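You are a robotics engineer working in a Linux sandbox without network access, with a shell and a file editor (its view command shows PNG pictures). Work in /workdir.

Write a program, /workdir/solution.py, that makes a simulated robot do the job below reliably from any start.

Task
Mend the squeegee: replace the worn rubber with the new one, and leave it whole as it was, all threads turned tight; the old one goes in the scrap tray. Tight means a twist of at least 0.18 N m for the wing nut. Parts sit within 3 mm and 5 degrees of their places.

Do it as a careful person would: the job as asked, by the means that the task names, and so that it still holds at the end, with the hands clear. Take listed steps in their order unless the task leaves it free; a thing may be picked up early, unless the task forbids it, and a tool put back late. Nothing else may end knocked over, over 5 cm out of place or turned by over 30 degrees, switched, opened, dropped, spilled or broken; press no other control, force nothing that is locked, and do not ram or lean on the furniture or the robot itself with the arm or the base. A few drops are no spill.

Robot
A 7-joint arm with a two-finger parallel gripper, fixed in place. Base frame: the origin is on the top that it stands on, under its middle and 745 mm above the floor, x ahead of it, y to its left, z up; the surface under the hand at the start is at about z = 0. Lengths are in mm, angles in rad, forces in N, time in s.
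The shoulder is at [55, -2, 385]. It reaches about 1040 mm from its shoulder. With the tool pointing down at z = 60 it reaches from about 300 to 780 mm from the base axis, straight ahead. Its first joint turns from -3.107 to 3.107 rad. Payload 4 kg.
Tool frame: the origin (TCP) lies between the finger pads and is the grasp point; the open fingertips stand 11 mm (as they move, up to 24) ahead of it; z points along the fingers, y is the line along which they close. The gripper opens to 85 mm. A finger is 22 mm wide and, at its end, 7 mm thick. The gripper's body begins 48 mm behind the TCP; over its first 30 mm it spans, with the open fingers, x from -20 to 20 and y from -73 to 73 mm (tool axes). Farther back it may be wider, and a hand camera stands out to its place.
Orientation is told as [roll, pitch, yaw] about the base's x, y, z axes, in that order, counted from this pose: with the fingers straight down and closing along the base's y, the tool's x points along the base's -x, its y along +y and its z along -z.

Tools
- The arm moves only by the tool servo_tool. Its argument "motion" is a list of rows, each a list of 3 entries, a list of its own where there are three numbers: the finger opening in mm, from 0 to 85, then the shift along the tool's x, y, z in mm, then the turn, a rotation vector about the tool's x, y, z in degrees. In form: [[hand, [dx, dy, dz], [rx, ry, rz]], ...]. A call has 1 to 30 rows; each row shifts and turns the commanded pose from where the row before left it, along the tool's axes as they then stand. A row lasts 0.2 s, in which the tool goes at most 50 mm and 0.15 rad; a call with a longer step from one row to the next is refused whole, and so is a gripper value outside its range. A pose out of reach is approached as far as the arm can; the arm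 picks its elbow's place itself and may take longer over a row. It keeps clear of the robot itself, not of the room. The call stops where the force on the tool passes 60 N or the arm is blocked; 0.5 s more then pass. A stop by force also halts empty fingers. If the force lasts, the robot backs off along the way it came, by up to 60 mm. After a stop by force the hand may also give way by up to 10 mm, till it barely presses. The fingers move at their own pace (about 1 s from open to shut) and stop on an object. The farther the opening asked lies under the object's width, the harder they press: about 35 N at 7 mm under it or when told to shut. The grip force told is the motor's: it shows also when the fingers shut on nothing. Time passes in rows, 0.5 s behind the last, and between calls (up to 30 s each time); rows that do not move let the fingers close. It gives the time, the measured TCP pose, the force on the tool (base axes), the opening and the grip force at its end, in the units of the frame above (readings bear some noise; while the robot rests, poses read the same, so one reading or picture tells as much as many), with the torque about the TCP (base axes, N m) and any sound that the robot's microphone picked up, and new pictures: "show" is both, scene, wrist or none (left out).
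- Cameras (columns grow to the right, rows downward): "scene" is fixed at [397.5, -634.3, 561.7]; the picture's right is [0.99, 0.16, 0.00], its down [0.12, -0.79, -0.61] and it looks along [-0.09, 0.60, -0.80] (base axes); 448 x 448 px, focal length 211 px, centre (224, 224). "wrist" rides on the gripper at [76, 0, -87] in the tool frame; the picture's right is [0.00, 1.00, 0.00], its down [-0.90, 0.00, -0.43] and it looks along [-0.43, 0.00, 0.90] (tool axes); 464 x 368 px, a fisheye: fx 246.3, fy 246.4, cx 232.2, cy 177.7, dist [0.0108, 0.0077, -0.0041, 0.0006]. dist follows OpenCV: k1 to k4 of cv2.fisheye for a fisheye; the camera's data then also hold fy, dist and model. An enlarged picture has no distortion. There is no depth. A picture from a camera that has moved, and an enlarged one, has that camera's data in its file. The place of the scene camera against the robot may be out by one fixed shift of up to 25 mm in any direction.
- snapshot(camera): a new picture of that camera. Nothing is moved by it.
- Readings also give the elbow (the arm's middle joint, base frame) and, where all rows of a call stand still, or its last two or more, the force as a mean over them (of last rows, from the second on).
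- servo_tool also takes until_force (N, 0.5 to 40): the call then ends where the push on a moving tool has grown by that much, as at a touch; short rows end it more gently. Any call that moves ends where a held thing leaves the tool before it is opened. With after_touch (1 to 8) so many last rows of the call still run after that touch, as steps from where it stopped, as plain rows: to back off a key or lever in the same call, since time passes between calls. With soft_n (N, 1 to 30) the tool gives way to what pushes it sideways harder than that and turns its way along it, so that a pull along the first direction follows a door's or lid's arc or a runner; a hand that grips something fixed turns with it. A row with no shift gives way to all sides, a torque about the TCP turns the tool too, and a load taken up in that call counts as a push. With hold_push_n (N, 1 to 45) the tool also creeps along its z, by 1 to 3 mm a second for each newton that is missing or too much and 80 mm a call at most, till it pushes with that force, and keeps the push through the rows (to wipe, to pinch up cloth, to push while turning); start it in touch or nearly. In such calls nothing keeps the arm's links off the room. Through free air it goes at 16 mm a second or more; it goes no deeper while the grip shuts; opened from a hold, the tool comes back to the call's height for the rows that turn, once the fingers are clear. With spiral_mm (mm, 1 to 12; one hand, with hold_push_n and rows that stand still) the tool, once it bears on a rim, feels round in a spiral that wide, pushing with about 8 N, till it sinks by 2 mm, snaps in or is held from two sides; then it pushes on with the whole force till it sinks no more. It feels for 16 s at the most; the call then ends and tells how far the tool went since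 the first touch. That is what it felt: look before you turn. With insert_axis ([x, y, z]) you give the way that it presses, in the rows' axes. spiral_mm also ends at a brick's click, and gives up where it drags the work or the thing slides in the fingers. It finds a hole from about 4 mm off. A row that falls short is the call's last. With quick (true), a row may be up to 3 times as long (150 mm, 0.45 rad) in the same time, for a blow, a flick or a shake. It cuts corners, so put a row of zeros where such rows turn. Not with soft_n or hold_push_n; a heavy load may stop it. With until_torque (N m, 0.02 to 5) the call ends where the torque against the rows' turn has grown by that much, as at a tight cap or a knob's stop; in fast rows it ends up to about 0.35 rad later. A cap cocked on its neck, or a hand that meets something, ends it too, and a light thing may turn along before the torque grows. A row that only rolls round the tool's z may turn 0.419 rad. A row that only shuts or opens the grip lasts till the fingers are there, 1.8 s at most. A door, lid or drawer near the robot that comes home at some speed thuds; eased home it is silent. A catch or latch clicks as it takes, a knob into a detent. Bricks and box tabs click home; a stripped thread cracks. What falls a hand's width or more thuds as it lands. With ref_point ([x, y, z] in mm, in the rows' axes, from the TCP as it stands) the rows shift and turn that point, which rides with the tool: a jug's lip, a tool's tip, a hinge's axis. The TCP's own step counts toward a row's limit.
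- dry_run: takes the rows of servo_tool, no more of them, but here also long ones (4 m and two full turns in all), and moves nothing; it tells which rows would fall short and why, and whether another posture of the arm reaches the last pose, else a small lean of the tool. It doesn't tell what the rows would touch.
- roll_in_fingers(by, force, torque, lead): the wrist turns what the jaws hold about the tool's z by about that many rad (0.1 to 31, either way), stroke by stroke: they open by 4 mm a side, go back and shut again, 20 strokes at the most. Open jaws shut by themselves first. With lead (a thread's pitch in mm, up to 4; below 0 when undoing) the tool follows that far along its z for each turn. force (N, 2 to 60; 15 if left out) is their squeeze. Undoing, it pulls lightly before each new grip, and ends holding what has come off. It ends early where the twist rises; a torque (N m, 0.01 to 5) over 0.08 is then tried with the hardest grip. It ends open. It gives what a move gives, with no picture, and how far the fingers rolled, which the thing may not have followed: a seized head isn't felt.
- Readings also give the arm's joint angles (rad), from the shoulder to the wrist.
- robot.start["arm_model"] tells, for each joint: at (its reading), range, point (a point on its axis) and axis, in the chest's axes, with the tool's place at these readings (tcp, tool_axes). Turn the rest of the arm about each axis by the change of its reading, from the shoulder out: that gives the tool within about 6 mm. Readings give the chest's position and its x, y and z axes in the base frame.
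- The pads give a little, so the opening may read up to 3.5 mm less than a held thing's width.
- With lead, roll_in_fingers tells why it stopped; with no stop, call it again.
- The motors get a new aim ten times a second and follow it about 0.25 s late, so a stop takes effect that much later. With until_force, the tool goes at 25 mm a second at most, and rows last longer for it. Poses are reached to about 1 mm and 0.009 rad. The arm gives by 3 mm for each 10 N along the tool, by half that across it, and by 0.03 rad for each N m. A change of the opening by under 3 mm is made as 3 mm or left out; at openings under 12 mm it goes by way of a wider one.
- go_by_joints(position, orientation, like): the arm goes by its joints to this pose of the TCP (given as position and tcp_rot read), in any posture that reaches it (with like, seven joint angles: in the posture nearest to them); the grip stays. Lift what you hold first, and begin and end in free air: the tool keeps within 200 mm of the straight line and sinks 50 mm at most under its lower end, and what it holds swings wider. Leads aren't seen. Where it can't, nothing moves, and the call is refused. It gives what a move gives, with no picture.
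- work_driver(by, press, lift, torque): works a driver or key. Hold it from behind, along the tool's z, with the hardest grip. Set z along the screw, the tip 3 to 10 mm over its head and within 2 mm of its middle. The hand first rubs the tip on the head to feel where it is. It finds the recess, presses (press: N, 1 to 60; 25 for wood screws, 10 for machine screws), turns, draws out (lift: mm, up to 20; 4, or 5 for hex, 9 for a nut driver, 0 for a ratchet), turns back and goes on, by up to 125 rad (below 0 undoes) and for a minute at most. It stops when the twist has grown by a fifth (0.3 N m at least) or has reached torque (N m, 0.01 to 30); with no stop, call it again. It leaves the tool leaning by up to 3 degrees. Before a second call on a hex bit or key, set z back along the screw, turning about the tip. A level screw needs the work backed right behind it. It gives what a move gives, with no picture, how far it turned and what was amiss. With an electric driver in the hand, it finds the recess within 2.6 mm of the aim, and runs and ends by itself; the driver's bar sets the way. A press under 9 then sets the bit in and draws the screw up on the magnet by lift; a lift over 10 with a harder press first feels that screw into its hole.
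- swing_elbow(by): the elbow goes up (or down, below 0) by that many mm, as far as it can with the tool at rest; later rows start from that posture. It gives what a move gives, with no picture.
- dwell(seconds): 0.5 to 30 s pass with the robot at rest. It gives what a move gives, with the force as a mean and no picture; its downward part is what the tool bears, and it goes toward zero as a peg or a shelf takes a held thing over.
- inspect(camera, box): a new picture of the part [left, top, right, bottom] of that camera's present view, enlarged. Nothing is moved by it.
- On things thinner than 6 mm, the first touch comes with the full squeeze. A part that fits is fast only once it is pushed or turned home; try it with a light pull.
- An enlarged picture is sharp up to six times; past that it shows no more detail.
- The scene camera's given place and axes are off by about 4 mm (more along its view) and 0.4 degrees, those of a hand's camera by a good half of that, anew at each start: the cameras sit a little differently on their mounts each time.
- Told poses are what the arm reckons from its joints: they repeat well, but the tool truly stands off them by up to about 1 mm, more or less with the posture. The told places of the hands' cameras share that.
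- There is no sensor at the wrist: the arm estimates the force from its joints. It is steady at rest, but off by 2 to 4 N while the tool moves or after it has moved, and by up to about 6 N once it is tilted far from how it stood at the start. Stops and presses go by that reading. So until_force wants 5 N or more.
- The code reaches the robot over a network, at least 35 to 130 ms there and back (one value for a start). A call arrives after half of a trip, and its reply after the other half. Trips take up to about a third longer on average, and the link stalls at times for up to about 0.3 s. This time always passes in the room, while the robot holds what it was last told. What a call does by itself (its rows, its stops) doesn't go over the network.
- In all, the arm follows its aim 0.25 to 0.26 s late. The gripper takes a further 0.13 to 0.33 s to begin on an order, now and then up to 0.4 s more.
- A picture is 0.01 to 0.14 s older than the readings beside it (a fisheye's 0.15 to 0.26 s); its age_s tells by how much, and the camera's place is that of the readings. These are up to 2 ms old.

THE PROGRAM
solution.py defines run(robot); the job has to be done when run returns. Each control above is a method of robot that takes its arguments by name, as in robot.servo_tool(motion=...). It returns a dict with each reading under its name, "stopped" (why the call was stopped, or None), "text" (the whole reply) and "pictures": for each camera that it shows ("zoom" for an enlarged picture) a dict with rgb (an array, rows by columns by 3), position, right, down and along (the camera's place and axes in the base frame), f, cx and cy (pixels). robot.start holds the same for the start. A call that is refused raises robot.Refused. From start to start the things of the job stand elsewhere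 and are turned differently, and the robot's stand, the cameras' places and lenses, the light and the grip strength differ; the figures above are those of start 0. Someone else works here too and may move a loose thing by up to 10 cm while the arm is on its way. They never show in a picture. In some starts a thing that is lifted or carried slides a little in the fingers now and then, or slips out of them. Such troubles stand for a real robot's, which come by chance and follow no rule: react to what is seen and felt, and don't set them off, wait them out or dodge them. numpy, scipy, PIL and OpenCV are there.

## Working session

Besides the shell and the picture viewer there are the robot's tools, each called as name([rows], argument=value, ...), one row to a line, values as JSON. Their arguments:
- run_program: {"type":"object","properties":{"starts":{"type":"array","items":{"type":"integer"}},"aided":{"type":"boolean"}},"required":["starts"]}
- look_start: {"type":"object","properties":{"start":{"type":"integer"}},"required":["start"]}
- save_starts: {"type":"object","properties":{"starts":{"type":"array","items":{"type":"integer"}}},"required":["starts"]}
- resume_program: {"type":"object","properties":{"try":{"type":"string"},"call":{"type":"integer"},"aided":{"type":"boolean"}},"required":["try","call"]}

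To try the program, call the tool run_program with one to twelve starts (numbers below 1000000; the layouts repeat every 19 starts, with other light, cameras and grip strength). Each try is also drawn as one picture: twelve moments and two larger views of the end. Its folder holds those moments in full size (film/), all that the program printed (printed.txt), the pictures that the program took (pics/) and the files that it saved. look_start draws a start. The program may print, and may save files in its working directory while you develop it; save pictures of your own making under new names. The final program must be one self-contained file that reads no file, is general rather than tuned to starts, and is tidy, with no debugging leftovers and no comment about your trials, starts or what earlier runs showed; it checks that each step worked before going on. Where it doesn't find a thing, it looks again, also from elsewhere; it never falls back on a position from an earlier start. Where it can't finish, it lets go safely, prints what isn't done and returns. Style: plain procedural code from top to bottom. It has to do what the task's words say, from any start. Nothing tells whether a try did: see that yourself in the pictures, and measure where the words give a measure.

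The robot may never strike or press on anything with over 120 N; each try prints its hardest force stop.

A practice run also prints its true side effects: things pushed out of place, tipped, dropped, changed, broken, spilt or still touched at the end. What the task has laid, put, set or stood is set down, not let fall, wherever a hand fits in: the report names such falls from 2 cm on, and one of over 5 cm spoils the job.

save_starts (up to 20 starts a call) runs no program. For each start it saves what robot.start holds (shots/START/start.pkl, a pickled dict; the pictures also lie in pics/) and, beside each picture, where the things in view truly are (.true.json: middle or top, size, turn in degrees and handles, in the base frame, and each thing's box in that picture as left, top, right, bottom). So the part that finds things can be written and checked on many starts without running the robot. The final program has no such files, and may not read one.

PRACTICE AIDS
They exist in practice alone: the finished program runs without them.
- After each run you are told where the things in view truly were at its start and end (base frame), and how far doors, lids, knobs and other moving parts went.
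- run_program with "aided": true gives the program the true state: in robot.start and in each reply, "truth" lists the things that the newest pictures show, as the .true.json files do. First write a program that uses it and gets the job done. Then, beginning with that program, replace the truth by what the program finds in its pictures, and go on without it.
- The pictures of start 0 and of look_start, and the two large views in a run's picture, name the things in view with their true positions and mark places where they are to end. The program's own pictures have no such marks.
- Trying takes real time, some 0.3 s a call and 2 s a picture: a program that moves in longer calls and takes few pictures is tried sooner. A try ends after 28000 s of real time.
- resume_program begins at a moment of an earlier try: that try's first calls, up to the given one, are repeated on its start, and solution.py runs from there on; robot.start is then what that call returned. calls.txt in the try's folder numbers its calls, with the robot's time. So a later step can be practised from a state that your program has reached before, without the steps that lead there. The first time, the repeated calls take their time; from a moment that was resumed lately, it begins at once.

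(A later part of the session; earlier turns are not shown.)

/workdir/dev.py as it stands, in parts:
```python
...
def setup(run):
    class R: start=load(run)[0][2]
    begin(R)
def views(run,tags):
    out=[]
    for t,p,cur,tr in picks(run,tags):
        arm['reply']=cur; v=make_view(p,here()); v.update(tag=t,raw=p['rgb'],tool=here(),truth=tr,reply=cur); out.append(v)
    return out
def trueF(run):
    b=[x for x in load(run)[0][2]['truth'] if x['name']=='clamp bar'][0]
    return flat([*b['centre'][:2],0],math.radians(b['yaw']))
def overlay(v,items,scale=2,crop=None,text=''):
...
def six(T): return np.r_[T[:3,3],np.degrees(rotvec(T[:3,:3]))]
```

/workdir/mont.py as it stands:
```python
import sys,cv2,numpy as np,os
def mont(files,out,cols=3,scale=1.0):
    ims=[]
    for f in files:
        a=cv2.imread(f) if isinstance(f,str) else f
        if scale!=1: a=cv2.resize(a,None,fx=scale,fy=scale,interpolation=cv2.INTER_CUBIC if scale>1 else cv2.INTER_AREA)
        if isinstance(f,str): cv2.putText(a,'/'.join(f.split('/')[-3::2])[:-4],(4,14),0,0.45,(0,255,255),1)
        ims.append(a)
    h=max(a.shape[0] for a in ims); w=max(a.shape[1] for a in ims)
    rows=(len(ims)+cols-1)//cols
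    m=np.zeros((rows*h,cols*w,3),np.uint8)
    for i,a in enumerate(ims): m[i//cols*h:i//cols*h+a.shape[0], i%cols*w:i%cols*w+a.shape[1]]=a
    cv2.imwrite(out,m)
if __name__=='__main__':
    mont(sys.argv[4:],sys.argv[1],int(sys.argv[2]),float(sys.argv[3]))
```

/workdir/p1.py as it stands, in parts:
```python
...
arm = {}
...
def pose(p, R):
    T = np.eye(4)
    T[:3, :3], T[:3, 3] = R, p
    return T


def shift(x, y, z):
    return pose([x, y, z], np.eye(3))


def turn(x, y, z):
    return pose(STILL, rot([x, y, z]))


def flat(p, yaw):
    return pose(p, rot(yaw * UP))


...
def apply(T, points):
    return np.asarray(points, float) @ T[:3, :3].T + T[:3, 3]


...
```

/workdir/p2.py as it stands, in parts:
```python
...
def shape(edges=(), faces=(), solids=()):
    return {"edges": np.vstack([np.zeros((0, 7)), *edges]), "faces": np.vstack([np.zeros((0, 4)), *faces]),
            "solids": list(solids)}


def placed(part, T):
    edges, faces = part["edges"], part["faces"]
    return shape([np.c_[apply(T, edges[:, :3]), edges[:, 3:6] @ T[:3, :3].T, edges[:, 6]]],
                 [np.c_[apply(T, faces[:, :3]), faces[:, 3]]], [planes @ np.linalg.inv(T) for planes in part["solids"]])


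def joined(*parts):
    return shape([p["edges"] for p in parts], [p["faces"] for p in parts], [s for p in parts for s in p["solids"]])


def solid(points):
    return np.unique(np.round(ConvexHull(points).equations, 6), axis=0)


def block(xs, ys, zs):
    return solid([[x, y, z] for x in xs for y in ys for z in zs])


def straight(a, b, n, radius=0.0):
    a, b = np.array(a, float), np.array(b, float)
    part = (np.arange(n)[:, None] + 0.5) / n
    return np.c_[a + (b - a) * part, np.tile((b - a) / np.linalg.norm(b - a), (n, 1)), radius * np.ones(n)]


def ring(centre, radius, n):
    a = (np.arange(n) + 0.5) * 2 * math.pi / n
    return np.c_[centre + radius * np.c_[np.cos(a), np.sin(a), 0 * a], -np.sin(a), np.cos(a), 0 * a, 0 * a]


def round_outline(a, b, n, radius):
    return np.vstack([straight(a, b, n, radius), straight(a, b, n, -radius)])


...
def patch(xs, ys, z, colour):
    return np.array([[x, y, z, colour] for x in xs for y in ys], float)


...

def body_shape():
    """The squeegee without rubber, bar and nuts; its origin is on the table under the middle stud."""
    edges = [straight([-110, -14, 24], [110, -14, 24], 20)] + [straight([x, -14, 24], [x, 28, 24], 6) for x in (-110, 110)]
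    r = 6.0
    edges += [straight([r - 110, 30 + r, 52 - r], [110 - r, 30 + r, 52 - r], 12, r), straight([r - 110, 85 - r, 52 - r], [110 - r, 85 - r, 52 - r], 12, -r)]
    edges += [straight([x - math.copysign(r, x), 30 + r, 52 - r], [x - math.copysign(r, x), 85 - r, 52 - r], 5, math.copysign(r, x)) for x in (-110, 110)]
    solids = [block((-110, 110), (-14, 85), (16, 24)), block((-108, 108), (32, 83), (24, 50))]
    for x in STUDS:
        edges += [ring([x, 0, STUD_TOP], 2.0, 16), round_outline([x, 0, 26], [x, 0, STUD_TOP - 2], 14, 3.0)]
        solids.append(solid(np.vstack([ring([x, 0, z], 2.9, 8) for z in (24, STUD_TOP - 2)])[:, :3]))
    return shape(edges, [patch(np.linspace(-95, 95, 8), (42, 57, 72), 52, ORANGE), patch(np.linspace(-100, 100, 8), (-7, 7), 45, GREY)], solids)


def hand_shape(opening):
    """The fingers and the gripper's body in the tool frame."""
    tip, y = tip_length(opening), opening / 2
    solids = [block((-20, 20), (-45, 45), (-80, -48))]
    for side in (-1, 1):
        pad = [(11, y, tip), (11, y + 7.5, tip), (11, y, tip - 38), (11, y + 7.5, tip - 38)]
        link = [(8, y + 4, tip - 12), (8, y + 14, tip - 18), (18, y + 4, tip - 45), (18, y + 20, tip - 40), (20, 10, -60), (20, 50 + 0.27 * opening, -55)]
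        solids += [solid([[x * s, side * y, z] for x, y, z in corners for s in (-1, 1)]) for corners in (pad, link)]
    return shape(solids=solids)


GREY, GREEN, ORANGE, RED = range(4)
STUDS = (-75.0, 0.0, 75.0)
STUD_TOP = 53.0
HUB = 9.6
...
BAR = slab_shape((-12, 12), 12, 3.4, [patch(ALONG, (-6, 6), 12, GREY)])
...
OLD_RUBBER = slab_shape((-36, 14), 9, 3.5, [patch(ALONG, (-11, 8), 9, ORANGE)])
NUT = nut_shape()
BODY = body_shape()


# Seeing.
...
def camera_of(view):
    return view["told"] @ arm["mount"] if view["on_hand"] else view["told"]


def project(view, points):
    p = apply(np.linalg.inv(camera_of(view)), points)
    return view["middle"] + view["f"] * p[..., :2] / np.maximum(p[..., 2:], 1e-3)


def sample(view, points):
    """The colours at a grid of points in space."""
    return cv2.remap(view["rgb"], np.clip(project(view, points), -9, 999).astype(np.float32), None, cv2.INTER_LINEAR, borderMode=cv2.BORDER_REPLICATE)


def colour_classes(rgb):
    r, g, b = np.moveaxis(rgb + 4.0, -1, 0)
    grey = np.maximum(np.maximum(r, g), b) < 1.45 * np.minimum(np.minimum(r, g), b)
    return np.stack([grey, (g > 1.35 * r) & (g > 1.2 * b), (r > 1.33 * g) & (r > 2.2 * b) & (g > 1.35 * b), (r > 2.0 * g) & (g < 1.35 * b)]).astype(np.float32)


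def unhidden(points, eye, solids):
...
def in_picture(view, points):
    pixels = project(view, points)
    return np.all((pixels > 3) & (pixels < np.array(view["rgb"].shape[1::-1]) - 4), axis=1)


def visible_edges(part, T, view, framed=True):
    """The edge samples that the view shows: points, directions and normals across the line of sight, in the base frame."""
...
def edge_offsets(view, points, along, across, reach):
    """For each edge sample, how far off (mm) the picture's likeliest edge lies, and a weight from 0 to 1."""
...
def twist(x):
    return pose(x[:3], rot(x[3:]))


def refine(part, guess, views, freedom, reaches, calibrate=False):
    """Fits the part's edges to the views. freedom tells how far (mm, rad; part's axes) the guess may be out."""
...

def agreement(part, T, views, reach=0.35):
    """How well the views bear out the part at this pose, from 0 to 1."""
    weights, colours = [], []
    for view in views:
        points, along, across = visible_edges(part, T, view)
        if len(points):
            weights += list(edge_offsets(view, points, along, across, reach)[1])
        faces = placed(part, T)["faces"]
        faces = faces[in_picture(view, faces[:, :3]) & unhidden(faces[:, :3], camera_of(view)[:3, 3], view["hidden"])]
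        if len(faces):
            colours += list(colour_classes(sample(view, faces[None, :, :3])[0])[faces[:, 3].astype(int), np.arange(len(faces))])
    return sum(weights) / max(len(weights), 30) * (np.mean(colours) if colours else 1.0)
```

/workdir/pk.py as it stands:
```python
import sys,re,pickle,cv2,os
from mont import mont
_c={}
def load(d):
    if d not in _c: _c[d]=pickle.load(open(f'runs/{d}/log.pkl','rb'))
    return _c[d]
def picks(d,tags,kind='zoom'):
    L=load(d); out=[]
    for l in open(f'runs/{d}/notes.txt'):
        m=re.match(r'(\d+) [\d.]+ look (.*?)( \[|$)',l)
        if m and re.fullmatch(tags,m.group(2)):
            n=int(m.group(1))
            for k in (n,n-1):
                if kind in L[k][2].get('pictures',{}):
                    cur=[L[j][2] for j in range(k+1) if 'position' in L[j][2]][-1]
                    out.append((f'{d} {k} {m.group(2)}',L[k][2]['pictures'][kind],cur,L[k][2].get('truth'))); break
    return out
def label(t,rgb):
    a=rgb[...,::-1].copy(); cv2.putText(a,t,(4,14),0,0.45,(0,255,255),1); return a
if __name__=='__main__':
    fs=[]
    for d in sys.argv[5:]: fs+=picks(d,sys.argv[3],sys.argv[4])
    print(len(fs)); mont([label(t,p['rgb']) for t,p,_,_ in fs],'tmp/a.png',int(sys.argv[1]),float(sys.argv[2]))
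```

View /workdir/tmp/a.png

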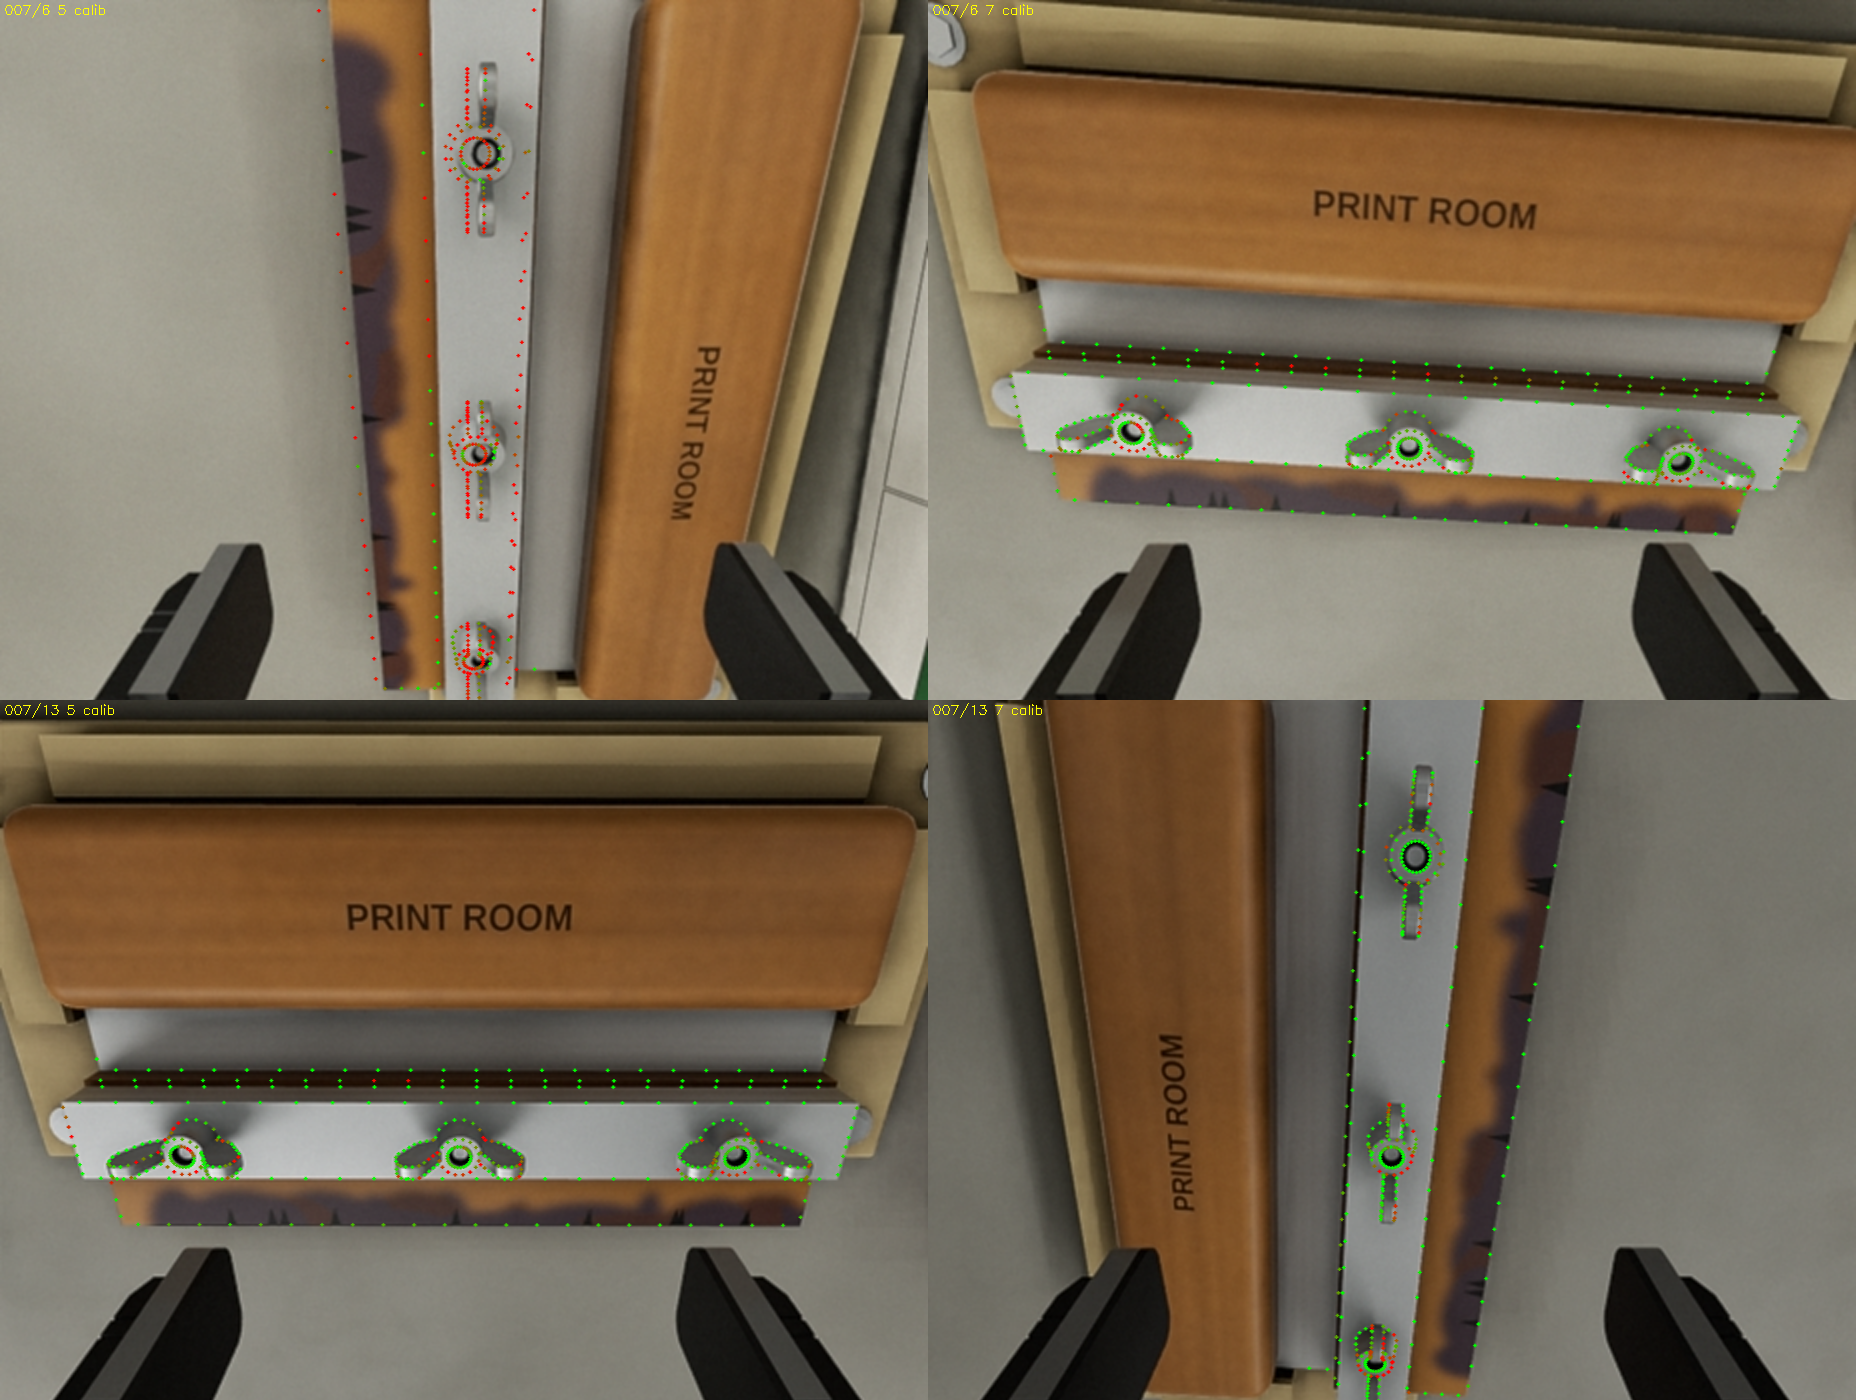

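```bash
cd /workdir && cat > t1.py <<'E'
exec(open('dev.py').read())
from scipy.optimize import least_squares
CAL=joined(placed(BAR,shift(0,0,33)),placed(OLD_RUBBER,shift(0,0,24)),*[placed(NUT,shift(x,0,45)) for x in STUDS])
KEY=np.array([[x,0,54.6] for x in STUDS]+[[x,y,40] for x in (-100,100) for y in (-25,12)],float)
def own(v,F):
    best=None
    for dx in (-4,0,4):
        for dy in (-4,0,4):
            T=refine(CAL,F@shift(dx,dy,0),[v],[5,5,5,.004,.004,.02],[3,2,1.5,1,.7,.5,.3,.3]); q=agreement(CAL,T,[v])
            if best is None or q>best[0]: best=q,T
    return best
def calib(vs,Ts,F0):
    px=[project(v,apply(T,KEY)) for v,T in zip(vs,Ts)]
    def res(x):
        arm['mount']=twist(x[:6]); F=F0@flat([x[6],x[7],0],x[8])
        return np.concatenate([((project(v,apply(F,KEY))-p)*np.linalg.norm(v['told'][:3,3]-apply(F,[0,0,50]))/v['f']).ravel()/0.6 for v,p in zip(vs,px)]+[x[:6]/[2,2,4,.004,.004,.004]])
    x=least_squares(res,np.zeros(9),x_scale=[1,1,1,.01,.01,.01,1,1,.01]).x; res(x)
    return F0@flat([x[6],x[7],0],x[8])
for run in ['007_start0','007_start1','007_start6','007_start9','007_start13','007_start14','006_start0','006_start1','006_start9','006_start13','006_start14','006_start8']:
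    setup(run); F0=trueF(run); vs=views(run,'overview|calib|side|nut')
    if run[2]=='6': vs=vs[:5]
    fits=[own(v,F0) for v in vs]
    sel=[i for i,v in enumerate(vs) if 'calib' in v['tag']]
    F=calib([vs[i] for i in sel],[fits[i][1] for i in sel],F0)
    print(run,six(np.linalg.inv(F0)@F)[[0,1,5]],six(arm['mount']))
    for v in vs:
        T=refine(CAL,F,[v],[5,5,0,0,0,.02],[2,1.5,1,1,.7,.5,.4,.3,.3])
        print('  ',v['tag'].split(' ',1)[1],six(np.linalg.inv(F)@T)[[0,1,5]],round(agreement(CAL,T,[v]),2),end=';')
    print()
E
python3 t1.py
```

```text
007_start0 [0.75 0.52 0.14] [ 0.58  2.29 -2.32 -0.06 -0.22 -0.11]
   3 overview [ 0.51  1.81 -0.15] 0.27;   5 calib [ 0.27 -0.31 -0.06] 0.4;   6 side [ 0.22 -0.37 -0.09] 0.4;   8 calib [ 0.11  0.28 -0.15] 0.38;   9 side [0.29 0.13 0.04] 0.43;   11 calib [-0.17  0.17 -0.18] 0.38;   12 side [-0.47  0.03 -0.02] 0.41;   14 calib [-0.41 -0.01  0.21] 0.4;   15 side [-0.47 -0.15  0.1 ] 0.49;   17 side [ 0.38 -0.86 -0.13] 0.32;   19 side [-0.16 -1.79 -0.16] 0.75;   21 nut [ 0.01 -0.86 -0.12] 0.43;
007_start1 [ 0.5  -0.34  0.03] [-1.59  0.55 -7.85 -0.03  0.06  0.05]
   3 overview [ 0.39 -0.52 -0.03] 0.31;   5 calib [ 0.01 -0.05  0.12] 0.38;   7 calib [ 0.08  0.64 -0.03] 0.38;   9 calib [-0.23 -0.29 -0.08] 0.39;   11 calib [-0.73 -0.1  -0.04] 0.37;   13 nut [-0.3  -0.92  0.06] 0.43;
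007_start6 [-0.32  1.04  0.11] [-4.93 -1.95 -1.64  0.18  0.1   0.14]
   3 overview [ 0.16  0.05 -0.44] 0.29;   5 calib [0.1  0.16 0.02] 0.37;   7 calib [-0.48  0.33  0.11] 0.38;   9 calib [-0.08 -0.48  0.09] 0.38;   11 calib [0.26 0.06 0.04] 0.37;   13 nut [ 0.32  0.54 -0.05] 0.43;
007_start9 [ 0.24 -0.78 -0.41] [-1.32 -1.49  3.56  0.29  0.    0.03]
   4 overview [0.88 0.09 0.25] 0.23;   6 calib [-0.26  0.51  0.37] 0.38;   8 calib [-0.12 -0.03  0.12] 0.36;   10 calib [-0.58 -0.26 -0.01] 0.37;   12 calib [ 0.69 -0.51 -0.53] 0.35;   14 nut [ 0.41 -0.07  0.28] 0.43;
007_start13 [-0.06 -0.33  0.14] [ 1.02 -2.48 -0.58  0.15 -0.14 -0.08]
   3 overview [0.04 1.85 0.04] 0.25;   5 calib [ 0.11  0.02 -0.05] 0.39;   7 calib [ 0.01  0.14 -0.  ] 0.38;   9 calib [-0.33  0.08  0.06] 0.39;   11 calib [-0.08 -0.33 -0.15] 0.39;   13 nut [ 0.68  1.21 -0.14] 0.44;
007_start14 [ 0.48  0.24 -0.41] [ 0.42 -2.4  -5.16  0.05 -0.04 -0.03]
   3 overview [1.85 1.55 0.27] 0.26;   5 calib [ 0.12 -0.23  0.33] 0.4;   7 calib [-0.01  0.71 -0.95] 0.38;   9 calib [-0.15  0.17 -0.11] 0.39;   11 calib [-0.61  0.16  0.64] 0.37;   13 nut [-0.03  1.26  0.23] 0.43;
006_start0 [0.89 0.21 0.08] [ 0.69  2.5  -1.97  0.04 -0.18 -0.1 ]
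   5 calib [-0.44  0.12  0.07] 0.37;   8 calib [ 0.16  0.15 -0.1 ] 0.37;   11 calib [ 0.2   0.29 -0.01] 0.39;   14 calib [ 0.28 -0.53 -0.18] 0.37;   17 nut [ 0.16 -0.03 -0.03] 0.43;
006_start1 [ 0.31 -0.64  0.05] [-2.22 -0.22 -7.43 -0.17  0.28  0.18]
   5 calib [ 0.41 -0.05 -0.08] 0.35;   8 calib [ 0.33 -0.39  0.12] 0.34;   11 calib [-0.27  0.01 -0.03] 0.36;   14 calib [-0.16  0.35  0.11] 0.35;   17 nut [ 0.7  -0.28  0.11] 0.41;
006_start9 [ 0.17 -0.43 -0.05] [-1.29 -2.56  3.95 -0.04  0.01  0.04]
   6 calib [0.13 0.33 0.14] 0.37;   9 calib [ 0.02  0.11 -0.19] 0.34;   12 calib [ 0.33  0.1  -0.  ] 0.36;   15 calib [-0.33 -0.17 -0.01] 0.35;   18 nut [ 0.13 -0.03 -0.04] 0.42;
006_start13 [-0.52  0.34  0.03] [ 0.88 -2.48 -0.46  0.12  0.09  0.02]
   5 calib [-0.11  0.37  0.03] 0.38;   8 calib [ 0.26 -0.23 -0.08] 0.36;   11 calib [-0.32  0.36 -0.05] 0.38;   14 calib [ 0.21 -0.11  0.21] 0.37;   17 nut [ 0.09 -0.11 -0.01] 0.4;
006_start14 [ 0.06  0.61 -0.11] [ 0.35 -2.6  -4.78  0.02  0.15  0.07]
   5 calib [0.23 0.22 0.  ] 0.38;   8 calib [ 0.13 -0.29  0.06] 0.37;   11 calib [-0.18 -0.06 -0.12] 0.38;   14 calib [-0.21  0.23  0.2 ] 0.37;   17 nut [-0.22  0.29 -0.03] 0.42;
006_start8 [ 0.02 -0.5   0.09] [-1.27 -1.3   0.56 -0.11 -0.14 -0.03]
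   6 calib [-0.33 -0.01 -0.1 ] 0.38;   9 calib [-0.1   0.25  0.07] 0.37;   12 calib [-0.11 -0.52  0.08] 0.38;   15 calib [ 0.43  0.34 -0.19] 0.37;   18 nut [-0.39  0.24 -0.09] 0.39;
```

```bash
cd /workdir && python3 - <<'E'
s=open('p2.py').read()
a=s.index('def body_shape'); b=s.index('def hand_shape')
s=s[:a]+'''def body_shape():
    """The squeegee without rubber, bar and nuts; its origin is on the table under the middle stud."""
    edges = [straight([-110, -14, 24], [110, -14, 24], 20)] + [straight([x, -14, 24], [x, 28, 24], 6) for x in (-110, 110)]
    solids = [block((-110, 110), (-14, 85), (16, 24)), block((-110, 110), (30, 85), (24, 52))]
    for x in STUDS:
        edges += [ring([x, 0, STUD_TOP], 2.05, 16), round_outline([x, 0, 26], [x, 0, STUD_TOP - 2], 14, 3.0)]
        solids.append(solid(np.vstack([ring([x, 0, z], 2.9, 8) for z in (24, STUD_TOP - 2)])[:, :3]))
    return shape(edges, [patch(np.linspace(-95, 95, 8), (42, 57, 72), 52, ORANGE)], solids)


def tray_shape():
    edges = [straight([-125, y, 25], [125, y, 25], 20) for y in (-55, 55)] + [straight([x, -45, 25], [x, 45, 25], 10) for x in (-135, 135)]
    faces = [patch(np.linspace(-120, 120, 7), (-44, 44), 14, RED), patch((-126, 126), (-25, 0, 25), 20, RED)]
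    return shape(edges, faces)


'''+s[b:]
s=s.replace("BODY = body_shape()\n","BODY = body_shape()\nTRAY = tray_shape()\n").replace("STUD_TOP = 53.0","STUD_TOP = 52.5")
a=s.index('def agreement')
s=s[:a]+'''def visible_faces(part, T, view, framed=True):
    world, eye = placed(part, T), camera_of(view)[:3, 3]
    points = world["faces"][:, :3]
    keep = unhidden(points, eye, world["solids"])
    if framed:
        keep &= in_picture(view, points) & unhidden(points, eye, view["hidden"])
    return points[keep], world["faces"][keep, 3].astype(int)


def agreement(part, T, views, reach=0.35):
    """How well the views bear out the part at this pose, from 0 to 1."""
    weights, colours = [], []
    for view in views:
        points, along, across = visible_edges(part, T, view)
        if len(points):
            weights += list(edge_offsets(view, points, along, across, reach)[1])
        points, colour = visible_faces(part, T, view)
        if len(points):
            colours += list(colour_classes(sample(view, points[None])[0])[colour, np.arange(len(points))])
    return float(sum(weights) / max(len(weights), 30) * (np.mean(colours) if colours else 1.0))


def plan_maps(view, centre, cells, cell):
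    """The view laid on a level plane: twelve maps of edges by direction, then one for each colour."""
    ticks = (np.arange(3 * (2 * cells + 1)) - 3 * cells - 1) * cell / 3
    grid = centre + np.stack(np.broadcast_arrays(ticks[None], ticks[:, None], 0.0), -1)
    rgb = cv2.GaussianBlur(sample(view, grid), (0, 0), 0.7)
    inside = in_picture(view, grid.reshape(-1, 3)).reshape(grid.shape[:2])
    gx, gy = (cv2.Sobel(rgb, cv2.CV_32F, d, 1 - d, scale=0.125) for d in (1, 0))
    xx, yy, xy = (gx * gx).sum(2), (gy * gy).sum(2), (gx * gy).sum(2)
    slope, normal = np.sqrt(xx + yy), np.arctan2(2 * xy, xx - yy)
    strength = np.tanh((slope / (rgb.mean(2) + 40) / 0.03) ** 1.5) * (slope > 0.7 * cv2.dilate(slope, np.ones((3, 3)))) * inside
    edges = np.stack([cv2.dilate(strength * np.maximum(-np.cos(normal - k * math.pi / 6), 0) ** 3, np.ones((3, 3))) for k in range(12)])
    maps = np.concatenate([edges - edges.mean(0), colour_classes(rgb) * inside]).astype(np.float32)
    return np.stack([cv2.GaussianBlur(m, (0, 0), 2.0)[1::3, 1::3] for m in maps])


def sweep(part, guesses, view, reach, cell):
    """Slides each guess level by up to reach and gives the best place of each, the best first."""
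    centre, eye = np.mean([T[:3, 3] for T in guesses], axis=0), camera_of(view)[:3, 3]
    slack = math.ceil(reach / cell)
    size = math.ceil(1.5 * np.linalg.norm(part["edges"][:, :3], axis=1).max() / cell)
    windows = np.lib.stride_tricks.sliding_window_view(plan_maps(view, centre, slack + size, cell), (2 * slack + 1,) * 2, axis=(1, 2))

    def on_plane(points):
        return (eye + (points - eye) * (centre[2] - eye[2]) / (points[:, 2:] - eye[2]) - centre)[:, :2] / cell

    def mean_map(layers, points):
        x, y = np.clip(np.round(on_plane(points)).astype(int) + size, 0, 2 * size).T
        return windows[layers, y, x].mean(0)

    found = []
    for T in guesses:
        points, along, _ = visible_edges(part, T, view, framed=False)
        way = on_plane(points + along) - on_plane(points)
        score = mean_map(np.round(np.arctan2(way[:, 1], way[:, 0]) * 12 / math.pi).astype(int) % 12, points)
        points, colour = visible_faces(part, T, view, framed=False)
        if len(points):
            score = score * mean_map(12 + colour, points)
        y, x = np.unravel_index(score.argmax(), score.shape)
        step = (np.array([x, y]) - slack) * cell * (T[2, 3] - eye[2]) / (centre[2] - eye[2])
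        found.append((float(score.max()), shift(*step, 0) @ T))
    return sorted(found, key=lambda f: -f[0])


def best_fit(part, guesses, view, reach, cell, freedom, tries=4):
    """Sweeps, fits the likeliest places, and gives the best agreement with its pose."""
    reaches = cell * np.array([1.5, 1.2, 1.0, 0.7, 0.5, 0.4]).clip(0.3 / cell)
    fits = [refine(part, T, [view], freedom, np.r_[reaches, 0.5, 0.3, 0.3]) for _, T in sweep(part, guesses, view, reach, cell)[:tries]]
    return max(((agreement(part, T, [view]), T) for T in fits), key=lambda f: f[0])

'''
open('p2.py','w').write(s)
E
cat > t3.py <<'E'
exec(open('dev.py').read())
from scipy.optimize import least_squares
import glob
CAL=joined(placed(BAR,shift(0,0,33)),placed(OLD_RUBBER,shift(0,0,24)),*[placed(NUT,shift(x,0,45)) for x in STUDS])
KEY=np.array([[x,0,54.6] for x in STUDS]+[[x,y,40] for x in (-100,100) for y in (-25,12)],float)
def calib(vs,Ts,F0):
    px=[project(v,apply(T,KEY)) for v,T in zip(vs,Ts)]
    def res(x):
        arm['mount']=twist(x[:6]); F=F0@flat([x[6],x[7],0],x[8])
        return np.concatenate([((project(v,apply(F,KEY))-p)*np.linalg.norm(v['told'][:3,3]-apply(F,[0,0,50]))/v['f']).ravel()/0.6 for v,p in zip(vs,px)]+[x[:6]/[2,2,4,.004,.004,.004]])
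    x=least_squares(res,np.zeros(9),x_scale=[1,1,1,.01,.01,.01,1,1,.01]).x; res(x)
    return F0@flat([x[6],x[7],0],x[8])
M={}
for run in sorted(r.split('/')[1] for r in glob.glob('runs/00[67]*')):
    setup(run); F0=trueF(run); vs=views(run,'calib')
    t=time.time()
    fits=[best_fit(CAL,[F0@shift(6,-5,z)@turn(0,0,a) for z in (-6,0,6) for a in (-.03,0,.03)],v,20,1.5,[5,5,5,.004,.004,.02],2) for v in vs]
    F=calib(vs,[f[1] for f in fits],F0); M[run]=(arm['mount'],F)
    print(run,six(np.linalg.inv(F0)@F)[[0,1,5]],six(arm['mount']),np.round([f[0] for f in fits],2),round(time.time()-t,1))
pickle.dump(M,open('tmp/mounts.pkl','wb'))
E
python3 t3.py
cat >> dev.py <<'E'
def calibrated(run):
    setup(run); arm['mount'],F=pickle.load(open('/workdir/tmp/mounts.pkl','rb'))[run]; return F
def tru(v,name,near=None):
    c=[x for x in v['truth'] if x['name']==name]
    if not c: return None
    return min(c,key=lambda x:np.linalg.norm(np.array(x['centre'])-near)) if near is not None else c[0]
R6=['006_start%d'%i for i in (0,1,3,8,9,11,13,14)]; R7=['007_start%d'%i for i in (0,1,6,9,13,14)]
E
cat > t4.py <<'E'
exec(open('dev.py').read())
ims=[]
for run in R6:
    F=calibrated(run); out=[]
    for v in views(run,'studs'):
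        q,T=best_fit(BODY,[F],v,3,0.7,[2,2,0.3,0,0,.01],1)
        out.append((round(q,2),six(np.linalg.inv(F)@T)[[0,1,2,5]]))
        if run in R6[:2]: ims.append(overlay(v,[(BODY,T)],2,(0,0,464,400)))
    print(run,out)
mont(ims,'tmp/a.png',2)
E
python3 t4.py
```

```text
006_start0 [0.88 0.21 0.08] [ 0.68  2.5  -1.95  0.04 -0.18 -0.1 ] [0.75 0.75 0.78 0.75] 1.4
006_start1 [ 0.39 -0.68  0.16] [-1.51  0.32 -8.37 -0.08 -0.02  0.02] [0.72 0.7  0.75 0.72] 1.4
006_start11 [ 1.04  0.63 -0.06] [-1.69 -0.48  1.09 -0.03  0.07  0.07] [0.76 0.74 0.74 0.74] 1.3
006_start13 [-0.63  1.28  0.4 ] [ 3.32 -2.44 -0.45  0.16 -0.36 -0.23] [0.75 0.4  0.77 0.74] 1.3
006_start14 [ 0.02  0.62 -0.1 ] [ 0.38 -2.55 -4.87  0.03  0.13  0.06] [0.76 0.74 0.75 0.74] 1.3
006_start3 [ 1.25  0.35 -0.34] [-1.61 -0.41 -2.48 -0.19 -0.1  -0.02] [0.77 0.75 0.77 0.76] 1.4
006_start8 [ 0.   -0.46  0.07] [-1.34 -1.31  0.61 -0.12 -0.12 -0.03] [0.76 0.74 0.77 0.75] 1.4
006_start9 [-0.17 -0.35 -0.1 ] [-1.49 -2.62  4.64 -0.12  0.05  0.07] [0.75 0.7  0.73 0.63] 1.3
007_start0 [0.74 0.52 0.13] [ 0.58  2.3  -2.34 -0.05 -0.22 -0.11] [0.8  0.79 0.78 0.79] 1.3
007_start1 [ 0.27 -0.36  0.08] [-1.29  1.06 -8.49  0.09 -0.11 -0.03] [0.76 0.76 0.78 0.75] 1.3
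007_start13 [-0.06 -0.32  0.14] [ 1.   -2.47 -0.57  0.15 -0.13 -0.08] [0.79 0.77 0.78 0.78] 1.4
007_start14 [ 0.47  0.25 -0.4 ] [ 0.4  -2.42 -5.17  0.04 -0.04 -0.02] [0.8  0.78 0.79 0.77] 1.4
007_start6 [-0.78  2.17 -0.14] [-6.3  -2.7  -0.39  0.08  0.09  0.19] [0.4  0.77 0.77 0.52] 1.4
007_start9 [ 0.24 -0.78 -0.42] [-1.32 -1.5   3.59  0.29  0.    0.02] [0.79 0.75 0.75 0.71] 1.3
006_start0 [(0.6, array([ 0.17, -0.52,  0.36, -0.2 ])), (0.67, array([-0.28, -0.59, -0.45,  0.02]))]
006_start1 [(0.73, array([ 0.22, -0.16, -0.33,  0.08])), (0.7, array([ 0.16, -0.72, -0.4 ,  0.15]))]
006_start3 [(0.58, array([ 0.54, -1.67,  0.2 , -0.47])), (0.77, array([-0.19, -1.13, -0.24, -0.03]))]
006_start8 [(0.49, array([ 1.24,  0.73, -0.51,  0.48])), (0.58, array([ 0.44,  0.06, -0.19,  0.43]))]
006_start9 [(0.54, array([-0.34, -0.34, -0.35,  0.03])), (0.63, array([ 0.  , -0.68, -0.43,  0.02]))]
006_start11 [(0.63, array([ 0.52, -0.86,  0.28, -0.11])), (0.72, array([ 0.26, -0.65, -0.17,  0.04]))]
006_start13 [(0.63, array([-0.39, -1.49,  0.18, -0.63])), (0.66, array([-0.45, -1.7 ,  0.03, -0.16]))]
006_start14 [(0.6, array([ 0.42, -0.44,  0.14, -0.59])), (0.79, array([-0.95, -0.3 ,  0.  , -0.21]))]
```

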